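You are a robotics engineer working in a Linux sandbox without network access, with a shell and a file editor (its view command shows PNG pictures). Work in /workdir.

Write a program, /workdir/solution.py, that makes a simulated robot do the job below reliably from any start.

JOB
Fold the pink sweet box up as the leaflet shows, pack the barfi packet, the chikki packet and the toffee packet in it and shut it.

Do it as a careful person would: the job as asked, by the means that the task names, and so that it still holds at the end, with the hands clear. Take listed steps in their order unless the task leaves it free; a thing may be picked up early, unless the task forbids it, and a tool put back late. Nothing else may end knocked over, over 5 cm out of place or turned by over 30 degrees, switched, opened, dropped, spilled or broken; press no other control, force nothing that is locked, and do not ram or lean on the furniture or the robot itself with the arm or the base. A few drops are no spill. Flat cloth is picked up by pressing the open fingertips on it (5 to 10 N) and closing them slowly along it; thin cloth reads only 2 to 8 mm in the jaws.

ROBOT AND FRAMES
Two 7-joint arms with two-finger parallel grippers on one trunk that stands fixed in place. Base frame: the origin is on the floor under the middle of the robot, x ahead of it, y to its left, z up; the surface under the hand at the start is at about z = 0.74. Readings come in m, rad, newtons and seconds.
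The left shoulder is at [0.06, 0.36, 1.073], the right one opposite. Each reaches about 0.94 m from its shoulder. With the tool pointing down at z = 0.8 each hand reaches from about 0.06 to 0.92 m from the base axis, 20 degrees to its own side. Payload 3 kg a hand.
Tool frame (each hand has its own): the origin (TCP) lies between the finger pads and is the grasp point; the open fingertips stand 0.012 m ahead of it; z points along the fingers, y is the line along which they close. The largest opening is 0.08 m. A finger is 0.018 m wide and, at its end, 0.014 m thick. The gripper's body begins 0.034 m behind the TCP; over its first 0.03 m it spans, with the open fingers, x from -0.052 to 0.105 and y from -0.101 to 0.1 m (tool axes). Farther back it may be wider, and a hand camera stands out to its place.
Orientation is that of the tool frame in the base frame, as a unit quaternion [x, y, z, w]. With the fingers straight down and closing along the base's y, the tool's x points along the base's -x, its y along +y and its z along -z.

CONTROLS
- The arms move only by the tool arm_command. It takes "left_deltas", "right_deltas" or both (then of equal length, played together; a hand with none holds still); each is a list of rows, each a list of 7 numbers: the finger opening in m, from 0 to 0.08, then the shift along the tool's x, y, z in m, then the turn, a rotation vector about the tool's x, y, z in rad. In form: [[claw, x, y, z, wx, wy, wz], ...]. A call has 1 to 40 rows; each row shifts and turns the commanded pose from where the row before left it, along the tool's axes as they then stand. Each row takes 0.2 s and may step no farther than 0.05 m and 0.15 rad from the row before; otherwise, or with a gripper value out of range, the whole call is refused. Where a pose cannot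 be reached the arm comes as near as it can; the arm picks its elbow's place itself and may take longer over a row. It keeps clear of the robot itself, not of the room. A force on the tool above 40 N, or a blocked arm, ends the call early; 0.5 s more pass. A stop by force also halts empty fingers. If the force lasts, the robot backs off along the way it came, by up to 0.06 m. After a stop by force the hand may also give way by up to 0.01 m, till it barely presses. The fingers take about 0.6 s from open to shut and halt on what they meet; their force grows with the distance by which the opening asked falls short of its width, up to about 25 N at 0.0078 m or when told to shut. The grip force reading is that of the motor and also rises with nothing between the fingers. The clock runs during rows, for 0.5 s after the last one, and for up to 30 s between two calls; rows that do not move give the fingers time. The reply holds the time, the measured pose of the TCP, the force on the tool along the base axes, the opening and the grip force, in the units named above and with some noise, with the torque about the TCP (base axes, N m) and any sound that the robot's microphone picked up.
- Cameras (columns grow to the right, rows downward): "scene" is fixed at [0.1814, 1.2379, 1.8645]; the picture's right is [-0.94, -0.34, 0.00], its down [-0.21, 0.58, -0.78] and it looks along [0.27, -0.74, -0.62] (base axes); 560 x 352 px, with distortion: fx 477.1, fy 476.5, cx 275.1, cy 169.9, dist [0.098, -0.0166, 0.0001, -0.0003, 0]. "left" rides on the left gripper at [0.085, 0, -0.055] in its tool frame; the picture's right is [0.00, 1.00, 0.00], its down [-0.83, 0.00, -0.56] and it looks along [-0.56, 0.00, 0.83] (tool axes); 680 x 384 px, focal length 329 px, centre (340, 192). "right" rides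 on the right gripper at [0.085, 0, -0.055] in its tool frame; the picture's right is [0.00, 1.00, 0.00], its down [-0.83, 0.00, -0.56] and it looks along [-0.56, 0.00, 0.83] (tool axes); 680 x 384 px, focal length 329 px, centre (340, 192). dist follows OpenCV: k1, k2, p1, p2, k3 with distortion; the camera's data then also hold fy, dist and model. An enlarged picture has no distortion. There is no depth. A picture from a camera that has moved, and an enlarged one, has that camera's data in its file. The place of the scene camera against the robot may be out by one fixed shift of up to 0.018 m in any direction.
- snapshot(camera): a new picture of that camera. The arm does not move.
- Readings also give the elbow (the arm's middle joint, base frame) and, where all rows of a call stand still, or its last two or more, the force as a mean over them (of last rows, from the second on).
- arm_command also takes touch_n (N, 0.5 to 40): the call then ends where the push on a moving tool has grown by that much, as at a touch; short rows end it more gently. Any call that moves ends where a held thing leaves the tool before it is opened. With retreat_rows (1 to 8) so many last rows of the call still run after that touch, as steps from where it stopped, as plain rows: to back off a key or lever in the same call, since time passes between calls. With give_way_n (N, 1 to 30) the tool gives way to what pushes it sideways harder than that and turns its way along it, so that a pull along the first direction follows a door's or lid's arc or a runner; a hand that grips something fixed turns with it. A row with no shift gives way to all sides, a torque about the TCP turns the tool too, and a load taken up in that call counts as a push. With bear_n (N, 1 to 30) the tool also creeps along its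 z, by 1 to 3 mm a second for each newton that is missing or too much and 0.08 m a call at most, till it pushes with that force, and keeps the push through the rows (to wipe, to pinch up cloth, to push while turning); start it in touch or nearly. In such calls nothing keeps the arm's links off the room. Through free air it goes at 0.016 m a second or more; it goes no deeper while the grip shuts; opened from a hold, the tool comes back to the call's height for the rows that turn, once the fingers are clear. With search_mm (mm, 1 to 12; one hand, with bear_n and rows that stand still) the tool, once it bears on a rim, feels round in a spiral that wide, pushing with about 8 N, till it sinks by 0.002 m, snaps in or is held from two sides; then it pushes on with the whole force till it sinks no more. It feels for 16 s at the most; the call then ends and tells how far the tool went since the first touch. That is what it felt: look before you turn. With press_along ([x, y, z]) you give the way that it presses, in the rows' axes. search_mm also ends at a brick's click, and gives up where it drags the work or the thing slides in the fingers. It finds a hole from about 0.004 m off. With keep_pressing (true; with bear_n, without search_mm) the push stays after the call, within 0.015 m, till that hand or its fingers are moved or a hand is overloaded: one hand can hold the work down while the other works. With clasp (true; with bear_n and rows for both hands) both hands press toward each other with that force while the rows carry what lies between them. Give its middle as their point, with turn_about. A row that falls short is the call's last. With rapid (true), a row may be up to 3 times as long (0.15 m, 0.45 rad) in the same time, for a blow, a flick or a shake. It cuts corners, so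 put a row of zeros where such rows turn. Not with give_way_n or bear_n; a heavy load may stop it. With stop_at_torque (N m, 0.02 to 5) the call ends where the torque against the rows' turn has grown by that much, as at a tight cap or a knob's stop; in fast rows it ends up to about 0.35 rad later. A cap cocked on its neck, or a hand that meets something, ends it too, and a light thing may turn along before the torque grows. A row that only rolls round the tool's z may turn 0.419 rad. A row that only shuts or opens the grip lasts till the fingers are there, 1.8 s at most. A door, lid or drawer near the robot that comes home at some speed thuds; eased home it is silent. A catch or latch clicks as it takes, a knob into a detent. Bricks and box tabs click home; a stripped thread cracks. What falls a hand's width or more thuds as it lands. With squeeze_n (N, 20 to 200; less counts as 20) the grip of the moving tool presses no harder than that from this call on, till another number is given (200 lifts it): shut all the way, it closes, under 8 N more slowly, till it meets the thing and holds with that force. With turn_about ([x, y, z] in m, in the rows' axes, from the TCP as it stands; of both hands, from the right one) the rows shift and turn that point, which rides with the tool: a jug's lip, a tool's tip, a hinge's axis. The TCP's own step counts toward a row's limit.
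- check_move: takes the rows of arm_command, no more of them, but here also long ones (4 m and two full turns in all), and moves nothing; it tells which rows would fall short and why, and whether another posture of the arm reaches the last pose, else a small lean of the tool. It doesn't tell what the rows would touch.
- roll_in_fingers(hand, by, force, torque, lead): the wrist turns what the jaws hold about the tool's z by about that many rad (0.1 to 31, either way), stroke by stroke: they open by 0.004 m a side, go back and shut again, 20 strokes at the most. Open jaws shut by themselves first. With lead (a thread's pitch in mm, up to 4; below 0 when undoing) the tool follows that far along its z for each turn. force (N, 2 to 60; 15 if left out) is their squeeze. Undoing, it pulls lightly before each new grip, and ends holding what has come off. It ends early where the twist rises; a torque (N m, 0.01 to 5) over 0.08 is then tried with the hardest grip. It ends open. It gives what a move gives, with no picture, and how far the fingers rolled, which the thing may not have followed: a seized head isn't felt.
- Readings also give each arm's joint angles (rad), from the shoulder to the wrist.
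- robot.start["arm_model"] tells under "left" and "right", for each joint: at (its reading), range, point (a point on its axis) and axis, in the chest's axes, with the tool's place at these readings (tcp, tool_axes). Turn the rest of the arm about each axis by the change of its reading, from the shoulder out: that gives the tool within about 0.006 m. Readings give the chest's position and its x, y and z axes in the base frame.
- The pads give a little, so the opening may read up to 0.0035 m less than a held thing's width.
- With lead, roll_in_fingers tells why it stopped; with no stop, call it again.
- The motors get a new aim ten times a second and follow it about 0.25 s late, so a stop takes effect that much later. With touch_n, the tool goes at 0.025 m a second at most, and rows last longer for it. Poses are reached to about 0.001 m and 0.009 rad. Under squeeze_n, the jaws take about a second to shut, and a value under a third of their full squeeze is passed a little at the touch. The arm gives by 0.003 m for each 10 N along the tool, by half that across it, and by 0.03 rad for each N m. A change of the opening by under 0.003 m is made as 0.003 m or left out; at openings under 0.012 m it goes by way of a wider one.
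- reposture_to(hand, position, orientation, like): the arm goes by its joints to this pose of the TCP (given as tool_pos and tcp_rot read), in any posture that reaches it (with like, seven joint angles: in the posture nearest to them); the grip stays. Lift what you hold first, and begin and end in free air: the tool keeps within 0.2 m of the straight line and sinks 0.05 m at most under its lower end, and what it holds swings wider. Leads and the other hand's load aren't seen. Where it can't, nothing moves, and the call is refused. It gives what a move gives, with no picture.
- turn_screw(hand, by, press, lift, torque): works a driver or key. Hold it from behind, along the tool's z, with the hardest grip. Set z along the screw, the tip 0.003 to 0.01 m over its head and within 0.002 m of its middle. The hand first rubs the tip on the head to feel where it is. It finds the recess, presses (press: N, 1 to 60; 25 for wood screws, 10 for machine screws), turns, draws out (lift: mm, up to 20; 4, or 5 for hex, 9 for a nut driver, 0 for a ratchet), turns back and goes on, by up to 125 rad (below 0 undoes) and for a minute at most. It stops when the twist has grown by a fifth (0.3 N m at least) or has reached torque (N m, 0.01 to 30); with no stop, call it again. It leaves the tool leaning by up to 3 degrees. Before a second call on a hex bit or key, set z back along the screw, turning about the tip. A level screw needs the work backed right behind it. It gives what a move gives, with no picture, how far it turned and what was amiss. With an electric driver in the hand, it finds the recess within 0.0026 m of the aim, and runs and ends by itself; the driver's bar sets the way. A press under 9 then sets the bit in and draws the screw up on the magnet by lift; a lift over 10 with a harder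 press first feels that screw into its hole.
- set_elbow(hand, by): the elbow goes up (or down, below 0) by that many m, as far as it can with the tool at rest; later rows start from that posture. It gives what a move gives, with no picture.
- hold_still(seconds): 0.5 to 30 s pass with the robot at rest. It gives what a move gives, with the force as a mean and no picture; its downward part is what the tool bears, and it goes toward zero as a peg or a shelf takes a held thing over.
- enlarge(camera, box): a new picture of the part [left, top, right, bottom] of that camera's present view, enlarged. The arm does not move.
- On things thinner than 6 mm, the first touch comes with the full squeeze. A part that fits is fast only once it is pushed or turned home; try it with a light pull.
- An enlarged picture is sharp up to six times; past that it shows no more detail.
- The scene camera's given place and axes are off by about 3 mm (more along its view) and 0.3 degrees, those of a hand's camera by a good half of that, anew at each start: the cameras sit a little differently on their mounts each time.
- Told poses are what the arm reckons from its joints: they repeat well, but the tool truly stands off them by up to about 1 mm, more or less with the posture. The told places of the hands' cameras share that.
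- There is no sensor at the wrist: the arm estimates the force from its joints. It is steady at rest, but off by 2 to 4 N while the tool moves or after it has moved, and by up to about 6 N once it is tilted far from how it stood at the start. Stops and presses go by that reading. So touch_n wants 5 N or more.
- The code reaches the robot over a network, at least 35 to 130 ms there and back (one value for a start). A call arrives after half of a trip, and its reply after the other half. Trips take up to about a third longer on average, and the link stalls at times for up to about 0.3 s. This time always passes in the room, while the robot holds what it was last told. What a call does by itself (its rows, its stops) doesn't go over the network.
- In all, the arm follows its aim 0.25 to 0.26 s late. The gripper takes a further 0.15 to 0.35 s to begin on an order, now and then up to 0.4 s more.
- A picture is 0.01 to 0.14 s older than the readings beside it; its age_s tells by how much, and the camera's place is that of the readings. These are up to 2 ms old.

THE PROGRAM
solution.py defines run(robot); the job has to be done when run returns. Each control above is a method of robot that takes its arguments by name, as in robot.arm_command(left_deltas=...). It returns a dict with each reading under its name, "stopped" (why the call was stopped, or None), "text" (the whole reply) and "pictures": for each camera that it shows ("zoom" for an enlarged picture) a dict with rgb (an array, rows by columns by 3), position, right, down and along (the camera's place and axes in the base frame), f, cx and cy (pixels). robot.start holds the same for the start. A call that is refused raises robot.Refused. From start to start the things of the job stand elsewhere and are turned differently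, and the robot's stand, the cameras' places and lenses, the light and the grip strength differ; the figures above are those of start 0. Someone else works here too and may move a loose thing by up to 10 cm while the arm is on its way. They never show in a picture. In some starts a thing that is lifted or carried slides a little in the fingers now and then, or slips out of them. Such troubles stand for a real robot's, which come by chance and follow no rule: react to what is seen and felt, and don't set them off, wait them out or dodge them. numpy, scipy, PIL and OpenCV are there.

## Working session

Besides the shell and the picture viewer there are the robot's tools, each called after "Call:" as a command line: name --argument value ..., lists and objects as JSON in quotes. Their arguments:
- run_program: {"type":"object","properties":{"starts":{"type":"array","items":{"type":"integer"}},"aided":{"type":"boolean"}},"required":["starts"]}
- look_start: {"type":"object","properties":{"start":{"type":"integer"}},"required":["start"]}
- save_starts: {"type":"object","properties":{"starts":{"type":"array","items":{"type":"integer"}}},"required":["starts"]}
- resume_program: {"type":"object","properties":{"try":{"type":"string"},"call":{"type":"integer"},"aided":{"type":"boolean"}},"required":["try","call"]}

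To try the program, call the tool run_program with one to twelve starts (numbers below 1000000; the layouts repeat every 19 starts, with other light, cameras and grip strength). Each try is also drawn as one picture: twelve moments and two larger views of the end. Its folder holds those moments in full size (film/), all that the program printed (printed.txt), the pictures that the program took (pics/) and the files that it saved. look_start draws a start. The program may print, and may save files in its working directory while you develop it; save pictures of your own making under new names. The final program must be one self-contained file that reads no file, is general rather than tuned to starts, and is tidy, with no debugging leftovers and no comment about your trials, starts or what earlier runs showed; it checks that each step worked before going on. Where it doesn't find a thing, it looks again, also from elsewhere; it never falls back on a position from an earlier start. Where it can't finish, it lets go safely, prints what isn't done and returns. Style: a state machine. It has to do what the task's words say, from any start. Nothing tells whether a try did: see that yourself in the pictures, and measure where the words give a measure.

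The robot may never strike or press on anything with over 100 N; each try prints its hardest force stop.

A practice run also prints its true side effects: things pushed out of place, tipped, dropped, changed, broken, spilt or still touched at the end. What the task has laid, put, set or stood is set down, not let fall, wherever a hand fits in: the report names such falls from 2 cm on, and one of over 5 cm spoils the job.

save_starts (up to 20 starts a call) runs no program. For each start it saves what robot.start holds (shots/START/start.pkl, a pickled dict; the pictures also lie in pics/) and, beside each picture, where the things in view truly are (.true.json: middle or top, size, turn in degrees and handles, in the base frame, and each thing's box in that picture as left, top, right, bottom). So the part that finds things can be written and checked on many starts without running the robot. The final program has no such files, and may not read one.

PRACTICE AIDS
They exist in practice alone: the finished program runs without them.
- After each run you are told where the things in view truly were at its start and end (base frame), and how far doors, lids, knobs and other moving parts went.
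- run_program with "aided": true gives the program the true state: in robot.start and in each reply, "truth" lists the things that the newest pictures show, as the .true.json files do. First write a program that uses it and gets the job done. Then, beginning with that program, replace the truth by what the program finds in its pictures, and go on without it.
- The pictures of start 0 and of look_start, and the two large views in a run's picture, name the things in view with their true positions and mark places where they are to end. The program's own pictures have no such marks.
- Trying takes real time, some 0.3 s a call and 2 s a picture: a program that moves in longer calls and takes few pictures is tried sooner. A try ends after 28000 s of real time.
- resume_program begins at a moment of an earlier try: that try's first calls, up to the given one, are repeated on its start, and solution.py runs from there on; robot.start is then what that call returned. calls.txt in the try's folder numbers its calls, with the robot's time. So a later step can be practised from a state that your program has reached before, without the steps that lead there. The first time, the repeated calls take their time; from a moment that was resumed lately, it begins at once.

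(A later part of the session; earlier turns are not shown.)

```bash
cd /workdir && cat src/b_arms.py
```

```text
# ---------------------------------------------------------------- the arms

WORK_MIDDLE, LEFT_SHOULDER = (520, 100, 740), (60, 360)
TIP, PALM = (0, 0, 12), (0, 0, -35.6)
FINGER = 13.5
POSTURE = {LEFT: [-0.6, 0.3, 0.45, 2.1, 0, 0.85, -1.6], RIGHT: [0.1, 0.4, 0.6, 1.9, 0, 0.85, -0.9]}
CAMERA, CAMERA_PITCH = (85, 0, -55), 34


def pose(p, R, opening=None, point=TIP):
    """The tool pose that puts a point of the hand at p; opening None leaves the jaws alone."""
    return np.asarray(p, float) - R @ point, R, opening


def camera_pose(eye, azimuth, pitch):
    """The hand camera at eye, looking pitch degrees off straight down, away from the azimuth."""
    R = tilt(facing(azimuth), vec(cos(azimuth), sin(azimuth), 0), pitch - CAMERA_PITCH)
    return pose(eye, R, 80, CAMERA)


def hand_blocks(opening):
    """Blocks round a hand's fingers, body, camera and wrist, in its tool frame."""
    blocks = [[(-54, 34), (-104, 104), (-100, -32)], [(30, 107), (-24, 24), (-92, -38)],
              [(-50, 50), (-50, 50), (-280, -100)]]
    for way in (1, -1):
        blocks += [[(-12, 12), sorted(way * (opening / 2 + vec(-3, wide))), depth]
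                   for wide, depth in ((17, (-8, 16)), (29, (-34, -8)))]
    return np.array(blocks, float)


class Arms:
    """Moves the hands to poses given in the frame of self.box."""

    def __init__(self, robot):
        self.robot, self.reply = robot, robot.start
        self.box = Box(WORK_MIDDLE, 0)
        self.aim = {side: self.measured(side) for side in NAME}
        self.opening = {side: min(self.width(side), 80) for side in NAME}
        self.doubt = dict.fromkeys(NAME, (0, 0))
        self.sounds, self.carrying = "", False

    def reading(self, side, name):
        return np.array(self.reply[f"{NAME[side]}_{name}"])

    def measured(self, side):
        return (1000 * self.reading(side, "tool_pos"),
                Rotation.from_quat(self.reading(side, "tcp_rot")).as_matrix())

    def width(self, side):
        return 1000 * float(self.reading(side, "gripper_width"))

    def force(self, side):
        return self.reading(side, "force") @ self.box.axes

    def torque(self, side):
        return self.reading(side, "ft_torque") @ self.box.axes

    def where(self, side, point=TIP):
        p, R = self.measured(side)
        return self.box.from_base(p + R @ point)

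    def aimed(self, side):
        p, R = self.aim[side]
        return self.box.from_base(p), self.box.axes.T @ R

    def accept(self, reply):
        self.reply = reply
        self.sounds += str(reply.get("heard") or "")

    def wait(self, seconds):
        self.accept(self.robot.hold_still(seconds=seconds))

    def raise_elbow(self, side):
        self.accept(self.robot.set_elbow(hand=NAME[side], by=0.2))

    def reposture(self, side, p, R):
        """Go by the joints to this pose, in the working posture with the elbow a little outward."""
        p, R = self.box.to_base(p), self.box.axes @ R
        self.accept(self.robot.reposture_to(
            hand=NAME[side], position=(p / 1000).tolist(), like=POSTURE[side],
            orientation=Rotation.from_matrix(R).as_quat().tolist()))
        self.aim[side] = p, R

    def settle(self, side):
        if np.abs(self.reading(side, "joint angles") - POSTURE[side])[[0, 2]].max() > 0.35:
            self.reposture(side, *self.aimed(side))

    def subdivide(self, paths, step, swing):
        """Base-frame paths of equal length, cut into rows short enough for the robot."""
        rows = {side: [(*self.aim[side], self.opening[side])] for side in paths}
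        for targets in zip(*paths.values()):
            legs = [(rows[side], p - rows[side][-1][0], g, turn_of(rows[side][-1][1].T @ R))
                    for side, (p, R, g) in zip(paths, targets)]
            count = max(max(1, np.linalg.norm(shift) / step, np.linalg.norm(twist) / swing)
                        for _, shift, _, twist in legs)
            count = int(np.ceil(count - 1e-6))
            for row, shift, g, twist in legs:
                p, R, last = row[-1]
                row += [(p + shift * k / count, R @ turn(twist, k / count), last if g is None else g)
                        for k in range(1, count + 1)]
        return rows

    def play(self, paths, step=40, swing=7.5, back_off=True, **options):
        """Play base-frame paths together; tells whether a touch asked for ended the move."""
        while any(paths.values()):
            rows = self.subdivide(paths, step, swing)
            paths = {side: row[41:] for side, row in rows.items()}
            deltas = {f"{NAME[side]}_deltas": [
                [float(x) for x in (g / 1000, *((p - p0) @ R0 / 1000), *np.radians(turn_of(R0.T @ R)))]
                for (p0, R0, _), (p, R, g) in zip(row, row[1:41])] for side, row in rows.items()}
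            self.accept(self.robot.arm_command(**deltas, **options))
            stopped = self.reply["stopped"] or ""
            touched = "as was asked" in stopped
            done = int(next(iter(re.findall(r"row (\d+)", stopped)), 1))
            if "left the tool" in stopped and not self.carrying:
                paths = {side: row[done:] for side, row in rows.items()}
                for side, row in rows.items():
                    self.aim[side], self.opening[side] = self.measured(side), row[done][2]
                    self.doubt[side] = 1, 1
                continue
            for side, row in rows.items():
                p, R, self.opening[side] = row[:41][-1]
                self.aim[side] = p, R
                if (stopped and not touched) or f"{NAME[side]} hand out of reach" in self.reply["text"]:
                    self.aim[side], self.doubt[side] = self.measured(side), (1, 1)
                elif touched or "bear_n" in options:
                    self.aim[side], self.doubt[side] = (self.measured(side)[0], R), (1, self.doubt[side][1])
            if touched:
                return True
            if "blocked" in stopped and back_off:
                self.play({side: [(p, R, None) for p, R, _ in row[:done][-5:][::-1]]
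                           for side, row in rows.items()}, step, swing, False)
            if stopped:
                raise Failed(f"a move was stopped: {stopped}")
        return False

    def move_both(self, paths, **options):
        return self.play({side: [(self.box.to_base(p), self.box.axes @ R, g) for p, R, g in path]
                          for side, path in paths.items()}, **options)

    def move(self, side, *path, **options):
        return self.move_both({side: path}, **options)

    def travel(self, side, *path, **options):
        """A move that ends in free air, where the reading shows what the robot's own aim is."""
        self.move(side, *path, **options)
        (p, R), (q, Q) = self.aim[side], self.measured(side)
        shift, twist = q - p, turn_of(Q @ R.T)
        share = np.maximum(self.doubt[side], (np.linalg.norm(shift) > 3.5, np.linalg.norm(twist) > 1.1))
        self.aim[side] = p + share[0] * shift, turn(twist, share[1]) @ R
        self.doubt[side] = share / (1 + share)

    def nudge(self, side, shift, opening=None, step=3, **options):
        p, R = self.aimed(side)
        return self.move(side, (p + shift, R, opening), step=step, **options)

    def set_jaws(self, side, opening, **options):
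        self.nudge(side, 0, opening, **options)

    def put_down(self, side):
        self.carrying = False
        self.set_jaws(side, self.width(side) + 6, squeeze_n=200)
        self.wait(0.5)

    def rise(self, side, z):
        p, R = self.aimed(side)
        self.travel(side, (p + Z * max(5, z - self.where(side)[2]), R, None), step=20)

    def yielding(self, side, force):
        """The shift of the aim that brings the force on the hand nearer to this one."""
        excess = self.force(side) - force
        return excess / (3.5, 3, 2.5) + U * excess[2] * 0.08

    def bear_down(self, side, newtons, rounds=3):
        """Shift the aim till the hand pushes straight down with this force."""
        for k in range(rounds):
            if k and np.abs(self.force(side) - newtons * Z).max() < 2:
                break
            self.nudge(side, self.yielding(side, newtons * Z))

    def palm_press(self, side, across, sideways, down, R, rounds):
        """Roll the palm to the turn R and press in short steps till both forces are felt."""
        for _ in range(rounds):
            p, Q = self.aimed(side)
            shift = np.clip(self.yielding(side, (sideways + 2) * across + (down + 3) * Z), -2.5, 2.5)
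            self.move(side, pose(p + Q @ PALM + shift, R, None, PALM), step=4)
            if self.force(side) @ across > sideways and self.force(side)[2] > down:
                break

    def press_on(self, side, u, v, R, newtons, opening=80):
        """Set the fingertips down on flat card and bear on it."""
        p = vec(u, v, 2 * HALF_CARD)
        self.travel(side, pose(p + 100 * Z, R, opening), pose(p + 9 * Z, R), step=30)
        if not self.nudge(side, -20 * Z, touch_n=5):
            raise Failed("there was no card under the fingers")
        self.bear_down(side, newtons)

    def lookout(self, side, out=200, z=230):
        """A pose beside the box, clear of it, from which the hand's camera sees it."""
        square = self.box.axes.T
        return pose(square @ vec(10, out * side, z), square @ facing(90 * side, 0, 10 * side), 80)
```

```bash
cd /workdir && cat src/a_model.py src/d_folds.py
```

```text
"""Fold a roll-end tuck-top box from its flat blank, pack three packets and shut it.

Lengths are in mm and angles in degrees. The box frame has its origin on the table under
the middle of the box's floor, u toward the lid, v to the left and z up. A side is +1 for
left and -1 for right, both for the box's parts and for the hands.
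"""
import re
from collections import namedtuple
from enum import Enum

import cv2
import numpy as np
from scipy.spatial.transform import Rotation

LEFT, RIGHT = 1, -1
NAME = {LEFT: "left", RIGHT: "right"}
U, V, Z = np.eye(3)


class Failed(Exception):
    """A step cannot be done."""


# ---------------------------------------------------------------- geometry

def sin(a):
    return np.sin(np.radians(a))


def cos(a):
    return np.cos(np.radians(a))


def vec(*values):
    return np.array(values, float)


def turn(axis, angle=1.0):
    return Rotation.from_rotvec(np.asarray(axis, float) * angle, degrees=True).as_matrix()


def turn_of(R):
    return Rotation.from_matrix(R).as_rotvec(degrees=True)


def tilt(R, toward, angle):
    """Lean the wrist toward a level direction."""
    return turn(np.cross(Z, toward), angle) @ R


def facing(azimuth, lean_u=0.0, lean_v=0.0):
    """Fingers down, the camera on the side of the azimuth, the wrist leaning along u and v."""
    return turn((-lean_v, lean_u, 0)) @ turn(Z, azimuth + 180) @ np.diag([-1.0, 1.0, -1.0])


# ---------------------------------------------------------------- the box

HALF_CARD = 1.4
HINGE_U, EAR_V, WALL_V = 54.0, 90.0, 93.3
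RIM_Z, LID_LENGTH = 72.4, 104.7


def blank_panels():
    """name: (parent, point on the hinge, hinge axis, outline on the flat blank)"""
    def rectangle(u0, u1, v0, v1):
        return [(u0, v0), (u1, v0), (u1, v1), (u0, v1)]

    notch = [(-124.4 + 11 * sin(a), 11 * cos(a)) for a in range(0, 181, 45)]
    flap = [(229.7, 77), (274, 77), (288, 71), (294, 57)]
    ear = [(57, 90), (122.3, 90), (120.8, 115), (106.2, 139.5), (61, 139.5), (57, 135.5)]
    inner = [(51, 171.1), (48, 239.3), (39, 239.3), (37, 242.5), (20, 242.5), (18, 239.3)]
    wing = [(127, 82.2), (131, 97), (136, 107), (147, 122), (158, 133), (172, 143.3),
            (200, 143.3), (223, 82.2)]
    panels = {
        "floor": (None, (0, 0), U, rectangle(-54, 54, -93.3, 93.3)),
        "front": ("floor", (-54, 0), V, [(-54, -90), (-54, 90), (-124.4, 90), *notch, (-124.4, -90)]),
        "back": ("floor", (54, 0), -V, rectangle(54, 125, -90, 90)),
        "lid": ("back", (125, 0), -V, rectangle(125, 229.7, -82.5, 82.5)),
        "flap": ("lid", (229.7, 0), -V, flap + [(u, -v) for u, v in flap[::-1]]),
    }
    for side, name in NAME.items():
        for part, parent, outline in (
                ("front ear", "front", [(-u, v) for u, v in ear]),
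                ("back ear", "back", ear),
                ("outer wall", "floor", rectangle(-55.5, 55.5, 93.3, 164.2)),
                ("wall top", f"{name} outer wall", rectangle(-55.5, 55.5, 164.2, 171.1)),
                ("inner wall", f"{name} wall top", inner + [(-u, v) for u, v in inner[::-1]]),
                ("wing", "lid", wing)):
            panels[f"{name} {part}"] = (parent, (0, side * outline[0][1]), side * U,
                                        [(u, side * v) for u, v in outline])
    return panels


PANELS = blank_panels()
HINGES = list(PANELS)[1:]


class Box:
    """Where the box stands and how far each of its creases is folded."""

    def __init__(self, origin, yaw, angles=None):
        self.origin, self.yaw = np.array(origin, float), float(yaw)
        self.angles = dict(angles or dict.fromkeys(HINGES, 0.0))
        self.axes = turn(Z, yaw)

    def placed(self, x, y, yaw):
        return Box((x, y, self.origin[2]), yaw, self.angles)

    def folded(self, angles):
        return Box(self.origin, self.yaw, {**self.angles, **angles})

    def to_base(self, p):
        return self.origin + np.asarray(p, float) @ self.axes.T

    def from_base(self, p):
        return (np.asarray(p, float) - self.origin) @ self.axes

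    def frames(self):
        """For each panel, the turn and shift from the flat blank to the base frame."""
        frames = {"floor": (self.axes, self.origin + HALF_CARD * Z)}
        for name in HINGES:
            parent, point, axis, _ = PANELS[name]
            R0, t0 = frames[parent]
            R, p = turn(axis, self.angles[name]), vec(*point, 0)
            frames[name] = (R0 @ R, R0 @ (p - R @ p) + t0)
        return tuple(np.array(x) for x in zip(*frames.values()))



# ---------------------------------------------------------------- the folds
# Card springs back by about 60 degrees, so each crease is overfolded and held for a while.

def outer_edge(R, toward, opening):
    """The outer edge of the fingertip that lies toward this direction."""
    return vec(0, np.sign(toward @ R[:, 1]) * (opening / 2 + FINGER), 12)


def on_arc(hinge, outward, angle, radius, off=0.0):
    """A point of a panel that is folded up from the table; off is toward its outside."""
    return (vec(*hinge, HALF_CARD) + outward * (radius * cos(angle) + off * sin(angle))
            + Z * (radius * sin(angle) - off * cos(angle)))


def lift_edge(arms, side, hinge, outward, length, upright, newtons, opening, top, lean_rate):
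    """Push a fingertip against a flat panel's free edge and take the edge up with it."""
    point, R = outer_edge(upright, -outward, opening), tilt(upright, -outward, 8)
    p = vec(*hinge, 0) + outward * (length + 6)
    arms.travel(side, pose(p + 90 * Z, R, opening, point), pose(p + 8 * Z, R, None, point), step=30)
    arms.move(side, pose(p - 2.4 * Z, R, None, point), step=3)
    p[2] = max(arms.where(side, point)[2] - 0.2, -0.7)
    arms.move(side, pose(p, R, None, point))
    push = {"bear_n": newtons, "press_along": (R.T @ -outward).tolist()}
    arms.move(side, *7 * [pose(p, R, None, point)], **push)
    offset = arms.where(side, point) - on_arc(hinge, outward, 0, length)
    if offset @ outward > -8:
        arms.move(side, *[pose(on_arc(hinge, outward, a, length) + offset,
                               tilt(upright, -outward, 8 + lean_rate * a), None, point)
                          for a in range(4, top + 1, 4)], **push)
    arms.travel(side, pose(arms.where(side, point) + 30 * outward + 5 * Z, upright, None, point), step=10)


def push_front_over(arms, side):
    """Get a finger under the lifted front wall and push the wall well past upright."""
    hinge, R = (-HINGE_U, 50 * side), facing(90 * side)

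    def at(angle, radius=59.4, shift=0):
        p = on_arc(hinge, -U, angle, radius, HALF_CARD)
        if angle < 90 and radius < 70:
            p = on_arc(hinge, -U, angle, 70.4, HALF_CARD) + U
            p[2] = max(2.5, p[2] - 10)
        return pose(p + shift, R, 80, outer_edge(R, U, 80))

    arms.travel(side, at(10, shift=90 * Z - 9 * U), at(10, shift=-9 * U), step=25)
    arms.move(side, *[at(a) for a in range(10, 143, 6)], step=8)
    arms.wait(7)
    arms.move(side, at(127), at(107, 62), at(92, 67), at(80, 95), step=10)


def hook_back_up(arms):
    """With the front wall in the right hand: tip the blank and get the left jaws round the flap."""
    def hook(u, v, z, lean):
        return pose((u, v, z), turn(Z, 12) @ facing(180, 0, lean), 80, (9, 40, 0))

    def tipped(angle, slack):
        Q = turn(V, angle)
        p = vec(-HINGE_U + 348 * (1 - cos(angle)) - slack, 0, HALF_CARD + 348 * sin(angle))
        return pose(p + Q @ (-1, -62, 45), Q @ facing(-90, 0, -18))

    arms.travel(LEFT, hook(220, 230, 140, 40))
    arms.move(RIGHT, tipped(3, 3), tipped(8, 8), tipped(16, 8), tipped(24, 8), tipped(32, 8), step=15, swing=2.5)
    arms.travel(LEFT, hook(255, 150, 60, 40), hook(255, 110, 23, 40))
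    arms.move(LEFT, hook(247, 77, 23, 40), step=6)
    if arms.width(RIGHT) < 1.5:
        raise Failed("the front wall slipped from the fingers")
    way_down = ((28, 34, 46), (22, 48, 58), (14, 60, 70), (6, 70, 80), (0, 70, 80))
    arms.move_both({LEFT: [hook(255 - a / 4, 77, z, lean) for a, z, lean in way_down],
                    RIGHT: [tipped(a, a / 4) for a, _, _ in way_down]}, step=12)


def swing_back_up(arms):
    """With the flap in the left jaws and the floor held: swing the back wall upright."""
    def at(angle, shift=0):
        return pose(on_arc((HINGE_U, 77), U, angle, 201) + shift,
                    turn(Z, 12) @ facing(180, 0, max(70, 85 - angle / 4)), 80, (9, 40, 0))

    arms.move(LEFT, *[at(a) for a in range(28, 99, 10)], step=25)
    arms.wait(4)
    arms.move(LEFT, *[at(a) for a in range(88, 41, -10)], step=25)
    arms.move(LEFT, at(43, vec(0, 90, 10)), pose((130, 230, 270), facing(180, 0, 20)))


def push_back_over(arms):
    """Reach behind the half-raised lid and push the back wall well past upright."""
    def behind(p, azimuth=0, lean=0):
        return pose(p, facing(azimuth, lean), 0, (-9, 0, 12.6))

    def at(angle, radius):
        return behind(on_arc((HINGE_U, 15), U, angle, radius, HALF_CARD), 0, np.clip(angle / 4 - 10, 0, 20))

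    swing = [at(a, 218) for a in range(41, 122, 8)]
    slide = [at(121 + 9 * k, 218 - 160 * k) for k in (0.25, 0.5, 0.75, 1)]
    arms.travel(LEFT, pose((130, 130, 290), facing(90), 0), behind((190, 60, 250), 30),
                behind((255, 15, 195)), behind((255, 15, 120)))
    arms.move(LEFT, *swing, step=25)
    arms.move(LEFT, *slide, step=15)
    arms.move(LEFT, at(138, 58), at(146, 58), at(154, 58), step=2)
    arms.wait(7)
    arms.move(LEFT, *slide[::-1], *swing[:3:-1], step=25)
    arms.move(LEFT, behind((130, 15, 275), 0, 8), behind((60, 200, 290), 60))


# ear angle: turn of the hand, its lean, height, radius, opening, outward lean, back wall's angle
BACK_EAR_PATH = np.array([
    [-5, 0, 42, 42, 40, 44, 0, 83], [15, 5, 38, 43, 40, 36, 0, 86], [30, 22, 29, 46, 39, 24, 0, 87],
    [45, 42, 21, 44, 39, 20, 0, 87], [60, 62, 15, 43, 39, 20, 0, 86], [90, 90, 8, 40, 40, 20, 6, 82],
    [120, 90, 4, 39, 41, 20, 12, 75], [150, 90, 3, 39, 42, 20, 12, 71]], float)


def fold_back_ear(arms, side):
    """Take the ear between the fingers, under the lid's wing, and turn it inward."""
    def at(angle, shift=0):
        swivel, lean, z, radius, opening, out, wall = (
            np.interp(angle, BACK_EAR_PATH[:, 0], column) for column in BACK_EAR_PATH.T[1:])
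        R = tilt(facing(side * (90 + swivel)), vec(-sin(swivel), side * cos(swivel), 0), lean)
        R = tilt(R, side * V, out)
        ahead = radius * sin(angle) - HALF_CARD * cos(angle)
        p = vec(HINGE_U + ((z - HALF_CARD) * cos(wall) - ahead) / sin(wall),
                side * (EAR_V + radius * cos(angle) + HALF_CARD * sin(angle)), z)
        rear = np.sign(vec(cos(swivel), side * sin(swivel), 0) @ R[:, 1])
        return pose(p + shift, R, opening, (-9 * np.clip((angle - swivel) / 10, 0, 1), rear * opening / 2, 12))

    R, back = facing(90 * side, 0, 42 * side), arms.box.angles["back"]
    ear = min(arms.box.angles[f"{NAME[side]} back ear"], -5)
    u = HINGE_U - 22 + 45 * (cos(back) - sin(ear)) / sin(back)
    arms.travel(side, pose((u, 170 * side, 120), R, 80), pose((u, 162 * side, 46), R),
                pose((u, 130 * side, 42), R), step=25)
    arms.set_jaws(side, 44)
    for first, last in ((-5, 30), (30, 60), (60, 90), (90, 149)):
        arms.move(side, *[at(a) for a in np.linspace(first, last, 5)], step=8)
    arms.wait(6)
    R = facing(180, -6, 14 * side)
    arms.move(side, at(120), at(90), at(90, vec(-20, 0, 5)), pose((0, 82 * side, 82), R),
              pose((-5, 175 * side, 100), R), step=12)
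    arms.move(side, pose((-30, 190 * side, 140), facing(90 * side, 0, 10 * side)))


def fold_front_ear(arms, side, top=148):
    """Sweep the ear inward with one finger, then squeeze it toward the front wall."""
    R, z = facing(90 * side, 0, 6 * side), 36

    def at(angle, shift=0):
        u = -HINGE_U + 39 * sin(angle) - HALF_CARD * cos(angle)
        u -= 30 + FINGER / 2 * (1 + np.clip(4 * cos(angle), -1, 1))
        v = EAR_V + 39 * cos(angle) + HALF_CARD * sin(angle) + 9 * min(4 * sin(angle), 1)
        return pose(vec(u, side * v, z) + shift, R, 60)

    gap = 2 * HALF_CARD + 39 * sin(top)
    arms.travel(side, at(0, 80 * Z - 12 * U), at(0, -12 * U), step=30)
    arms.move(side, *[at(a) for a in range(0, 121, 10)], step=8)
    arms.move(side, pose((gap / 2 - 55.4, side * (EAR_V + 9 + 39 * cos(top)), z), R, gap), step=2)
    arms.wait(7)
    arms.move(side, pose((-45, 80 * side, z), R, 40), step=3)
    arms.move(side, pose((-45, 112 * side, z), R), step=8)
    arms.move(side, pose((-45, 112 * side, 100), R), pose((-45, 170 * side, 140), R), step=20)


def pull_back_upright(arms, side):
    """Draw the back wall forward by the lid's wing, so that its ears stand level."""
    R = facing(90 * side, 0, 12 * side)

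    def at(u, v, z):
        return pose((u, side * v, z), R, 80, (0, 40 * np.sign(R[0, 1]), 12))

    arms.travel(side, at(60, 190, 170), at(125, 175, 125), at(125, 122, 125), step=30)
    arms.move(side, at(42, 122, 125), step=12)
    arms.move(side, at(85, 122, 125), at(85, 175, 130), step=15)


def raise_side(arms, side):
    """Raise the side panel with the inner finger, then stand it up with the outer one."""
    def inner(v, z, lean=0):
        return pose((-4, side * v, z), facing(180, 0, side * lean), 65, (0, -side * (32.5 + FINGER), 12))

    def outer(v, z, lean, opening):
        return pose((-4, side * v, z), facing(180, 0, side * lean), opening, (0, side * opening / 2, 12))

    lift_edge(arms, side, (0, 167 * side), side * V, 72.3, facing(180), 8, 65, 64, 0.35)
    arms.move(side, inner(250, 30), inner(250, 5), step=10)
    arms.move(side, inner(236, 5), inner(231, 13), inner(226, 28, 4), step=5)
    arms.move(side, inner(217, 50, 10), inner(204, 71, 17), inner(185, 90, 25), inner(159, 105, 33),
              inner(128, 112, 40), inner(98, 108, 45), step=8)
    arms.move(side, outer(125, 43, 45, 65), outer(110, 45, 45, 70), outer(98, 45, 45, 80),
              outer(99, 36, 37, 80), step=8)


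def crease_wall_top(arms, side):
    """Roll the palm over the wall's narrow top, so that both of its creases give."""
    R = facing(180, 0, 28 * side)
    arms.move(side, pose((-4, 89 * side, 86), R, None, PALM), step=8)
    arms.move(side, pose((-4, 89 * side, 72), R, None, PALM), step=3, touch_n=6)
    for lean, inward, down, rounds in ((28, 3, 13, 8), (21, 2, 15, 2), (14, 1, 17, 2), (8, 0, 19, 2), (3, -2, 21, 5)):
        arms.palm_press(side, side * V, inward, down, facing(180, 0, lean * side), rounds)
    arms.wait(4)


def seat_wall(arms, side):
    """Pinch the double wall till its tabs are over the slots, then press them home with the palm."""
    R = facing(180)

    def astride(z, opening):
        return pose((-4, side * (97 - opening / 2), z), R, opening)

    arms.move(side, pose((-4, arms.where(side, PALM)[1], 33), R), step=3)
    arms.move(side, astride(32, 50), astride(31, 28), step=2)
    arms.move(side, *[astride(31 + k, 28 - 2.2 * k) for k in range(1, 8)])
    for opening in (10.2, 0, 10.2, 0):
        arms.nudge(side, -0.5 * side * V, 0)
        for _ in range(10):
            if arms.width(side) > 11.8:
                arms.nudge(side, 3 * Z)
                arms.nudge(side, np.clip(30 - arms.where(side)[2], -6, -2) * Z)
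        arms.bear_down(side, 0, rounds=2)
        arms.nudge(side, 0.8 * side * V - 0.5 * Z, opening)
        arms.palm_press(side, -side * V, 5, 23, R, 12)
        if arms.sounds.count("click") > 1:
            break
    arms.move(side, pose(arms.where(side) + 2 * Z, R, 24))
    arms.rise(side, 110)


def fold_wing(arms, side, top=155):
    """With the hand on its side, sweep the upright lid's wing in and squeeze it to the lid."""
    R = facing(90 * side, 0, 80 * side)

    def at(angle, radius, opening, du=0, dv=0):
        p = (HINGE_U - radius * sin(angle) + HALF_CARD * cos(angle) + du,
             side * (83.6 + radius * cos(angle) + HALF_CARD * sin(angle) + dv), 133)
        return pose(p, R, opening, (0, -np.sign(R[0, 1]) * (opening / 2 + FINGER * (angle <= 90)), 12.6))

    for lean in (10, 35, 55, 70):
        arms.move(side, pose((40, 190 * side, 175), facing(90 * side, 0, lean * side), 60))
        arms.raise_elbow(side)
    arms.travel(side, at(0, 45, 60, 14, 40), at(0, 45, 60, 14), step=30)
    arms.move(side, *[at(*row) for row in (
        (0, 45, 60), (15, 45, 60, -3), (30, 45, 60, -5), (45, 46, 60, -5), (60, 47, 60, -4), (75, 49, 60, -2),
        (90, 50, 60), (105, 38, 60), (120, 40, 60))], step=6)
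    arms.move(side, at(130, 39, 52), at(140, 39, 40), at(148, 39, 29),
              at(top, 39, 2 * HALF_CARD + 39 * sin(top)), step=4)
    arms.wait(6)
    arms.move(side, at(140, 39, 40), at(120, 40, 60), at(95, 38, 60), at(95, 38, 60, 0, 70),
              pose((20, 190 * side, 175), facing(90 * side, 0, 40 * side)), step=20)


def on_lid(lid, radius):
    """A point on the lid of the finished tray; at 0 the lid stands upright, at 90 it is shut."""
    return vec(HINGE_U - radius * sin(lid), 0, RIM_Z + radius * cos(lid))


def fold_flap(arms):
    """Pinch the flap and keep it upright while the lid is laid back: that folds both creases."""
    def at(lid, lean=0, opening=None, lift=0):
        return pose(on_lid(lid, LID_LENGTH) + vec(-32 * sin(lean), 41, 32 * cos(lean) + lift),
                    facing(90, -lean), opening)

    lid = arms.box.angles["lid"]
    arms.travel(LEFT, pose((20, 170, 270), facing(90), 50), at(lid, lift=62), step=30)
    arms.move(LEFT, at(lid), step=20)
    arms.set_jaws(LEFT, 0)
    if arms.width(LEFT) < 1.5:
        raise Failed("the flap is not between the fingers")
    arms.move(LEFT, *[at(a) for a in np.linspace(lid, -90, 10)[1:]], at(-100, 7), at(-108, 15), at(-108, 22),
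              step=12)
    arms.wait(6)
    arms.move(LEFT, at(-100, 10), at(-90, 3), at(-80), at(-70), step=12)
    arms.set_jaws(LEFT, 40)
    arms.rise(LEFT, 230)


def flap_guide(lid, flap, lean, radius=None, shift=0):
    """The left jaws astride the flap's crease: one finger drives the lid, one curls the flap."""
    if radius is None and lid + lean < 0:
        radius = 47 / sin(lid + flap + lean)
    elif radius is None:
        radius = (50 * cos(lid + lean) - 2.5) / sin(flap)
    a = lid + flap
    p = on_lid(lid, LID_LENGTH) + min(radius, 49) * vec(-sin(a), 0, cos(a)) + HALF_CARD * vec(cos(a), 0, sin(a))
    p += vec(cos(lean), 0, -sin(lean)) * (25 + FINGER * np.clip((90 - lean - a) / 20, 0, 1))
    return pose(p + 30 * V + shift, facing(90, lean), 50, (0, 0, 12.6))


def lid_touch(lid, radius, lean, opening, finger, v):
    """A finger's front edge on the lid; finger is that edge's place across the hand."""
    p = on_lid(lid, radius) + HALF_CARD * vec(cos(lid), 0, sin(lid))
    return pose(p + v * V, facing(90, lean), opening, (0, finger * np.sign(facing(90)[0, 1]), 12.6))


# lid's angle, flap's angle, lean of the hand
TUCK_PATH = ((-35, 112, 25), (-28, 115, 24), (-15, 116, 21), (0, 117, 18), (10, 118, 14), (20, 119, 10),
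             (30, 120, 3), (40, 120, -4), (46, 121, -9), (52, 121, -14), (56, 119, -17), (60, 115, -20))


def catch_lid(arms):
    """Get the fingers astride the flap's crease and curl the flap; gives the lid's angle then."""
    lid, flap = arms.box.angles["lid"], arms.box.angles["flap"]
    if lid < -45:
        path = [(lid, flap, 0, 46), (-52, 85, 10, 47), (-45, 100, 18, 47), *TUCK_PATH[:2]]
    else:
        lids, _, leans = np.transpose(TUCK_PATH)
        lean = np.interp(lid + 12, lids, leans)
        path = [(lid, flap, lean), (lid + 8, 97, lean), (lid + 12, 116, lean)]
    arms.travel(LEFT, pose((90, 150, 280), facing(90), 50), flap_guide(*path[0], shift=8 * U + 60 * Z),
                flap_guide(*path[0], shift=8 * U + 6 * Z))
    arms.move(LEFT, *[flap_guide(*row) for row in path], step=8)
    return path[-1][0]


def tuck_flap(arms, lid):
    """Lower the lid from this angle till the flap is well behind the front wall."""
    arms.move(LEFT, *[flap_guide(*row) for row in TUCK_PATH if row[0] > lid], step=6)
    arms.move(LEFT, lid_touch(64, 57, -15, 50, 25, 30), lid_touch(70, 57, -8, 50, 25, 30), step=3)
    arms.wait(2)
    arms.nudge(LEFT, 20 * Z - 4 * U)
    arms.rise(LEFT, 200)


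def press_lid(arms):
    """Press the tucked lid down level with the rim."""
    def at(lid):
        return lid_touch(lid, 88, 0, 0, -FINGER, 0)

    lid = min(arms.box.angles["lid"], 84)
    arms.travel(LEFT, pose((-20, 120, 200), facing(90), 0), at(lid - 35), at(lid - 8), step=25)
    arms.move(LEFT, *[at(a) for a in np.linspace(lid, 92, 6)], step=3)
    arms.wait(6)
    arms.nudge(LEFT, 15 * Z)
    arms.rise(LEFT, 200)


# ---------------------------------------------------------------- packets out of place

def drag_packet(arms, top, R, shift):
    """Press the shut fingers on a packet's top and draw it aside."""
    arms.travel(RIGHT, pose(top + 45 * Z, R, 0), pose(top + 15 * Z, R), step=8)
    if arms.move(RIGHT, pose(top - 8 * Z, R), step=2, touch_n=6):
        arms.nudge(RIGHT, -Z)
        arms.nudge(RIGHT, shift, step=6, bear_n=7)
    arms.rise(RIGHT, 120)


def sweep_rim(arms, u):
    """Push a packet that has come to lie on the right wall's rim on into the box."""
    R, start = facing(180), vec(np.clip(u, -35, 0), -175, RIM_Z + 7)
    arms.travel(RIGHT, pose(start + 120 * Z, R, 0), pose(start, R), step=20)
    arms.move(RIGHT, pose(start + 115 * V, R), step=5, touch_n=8)
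    arms.nudge(RIGHT, -10 * V)
    arms.rise(RIGHT, 170)
```

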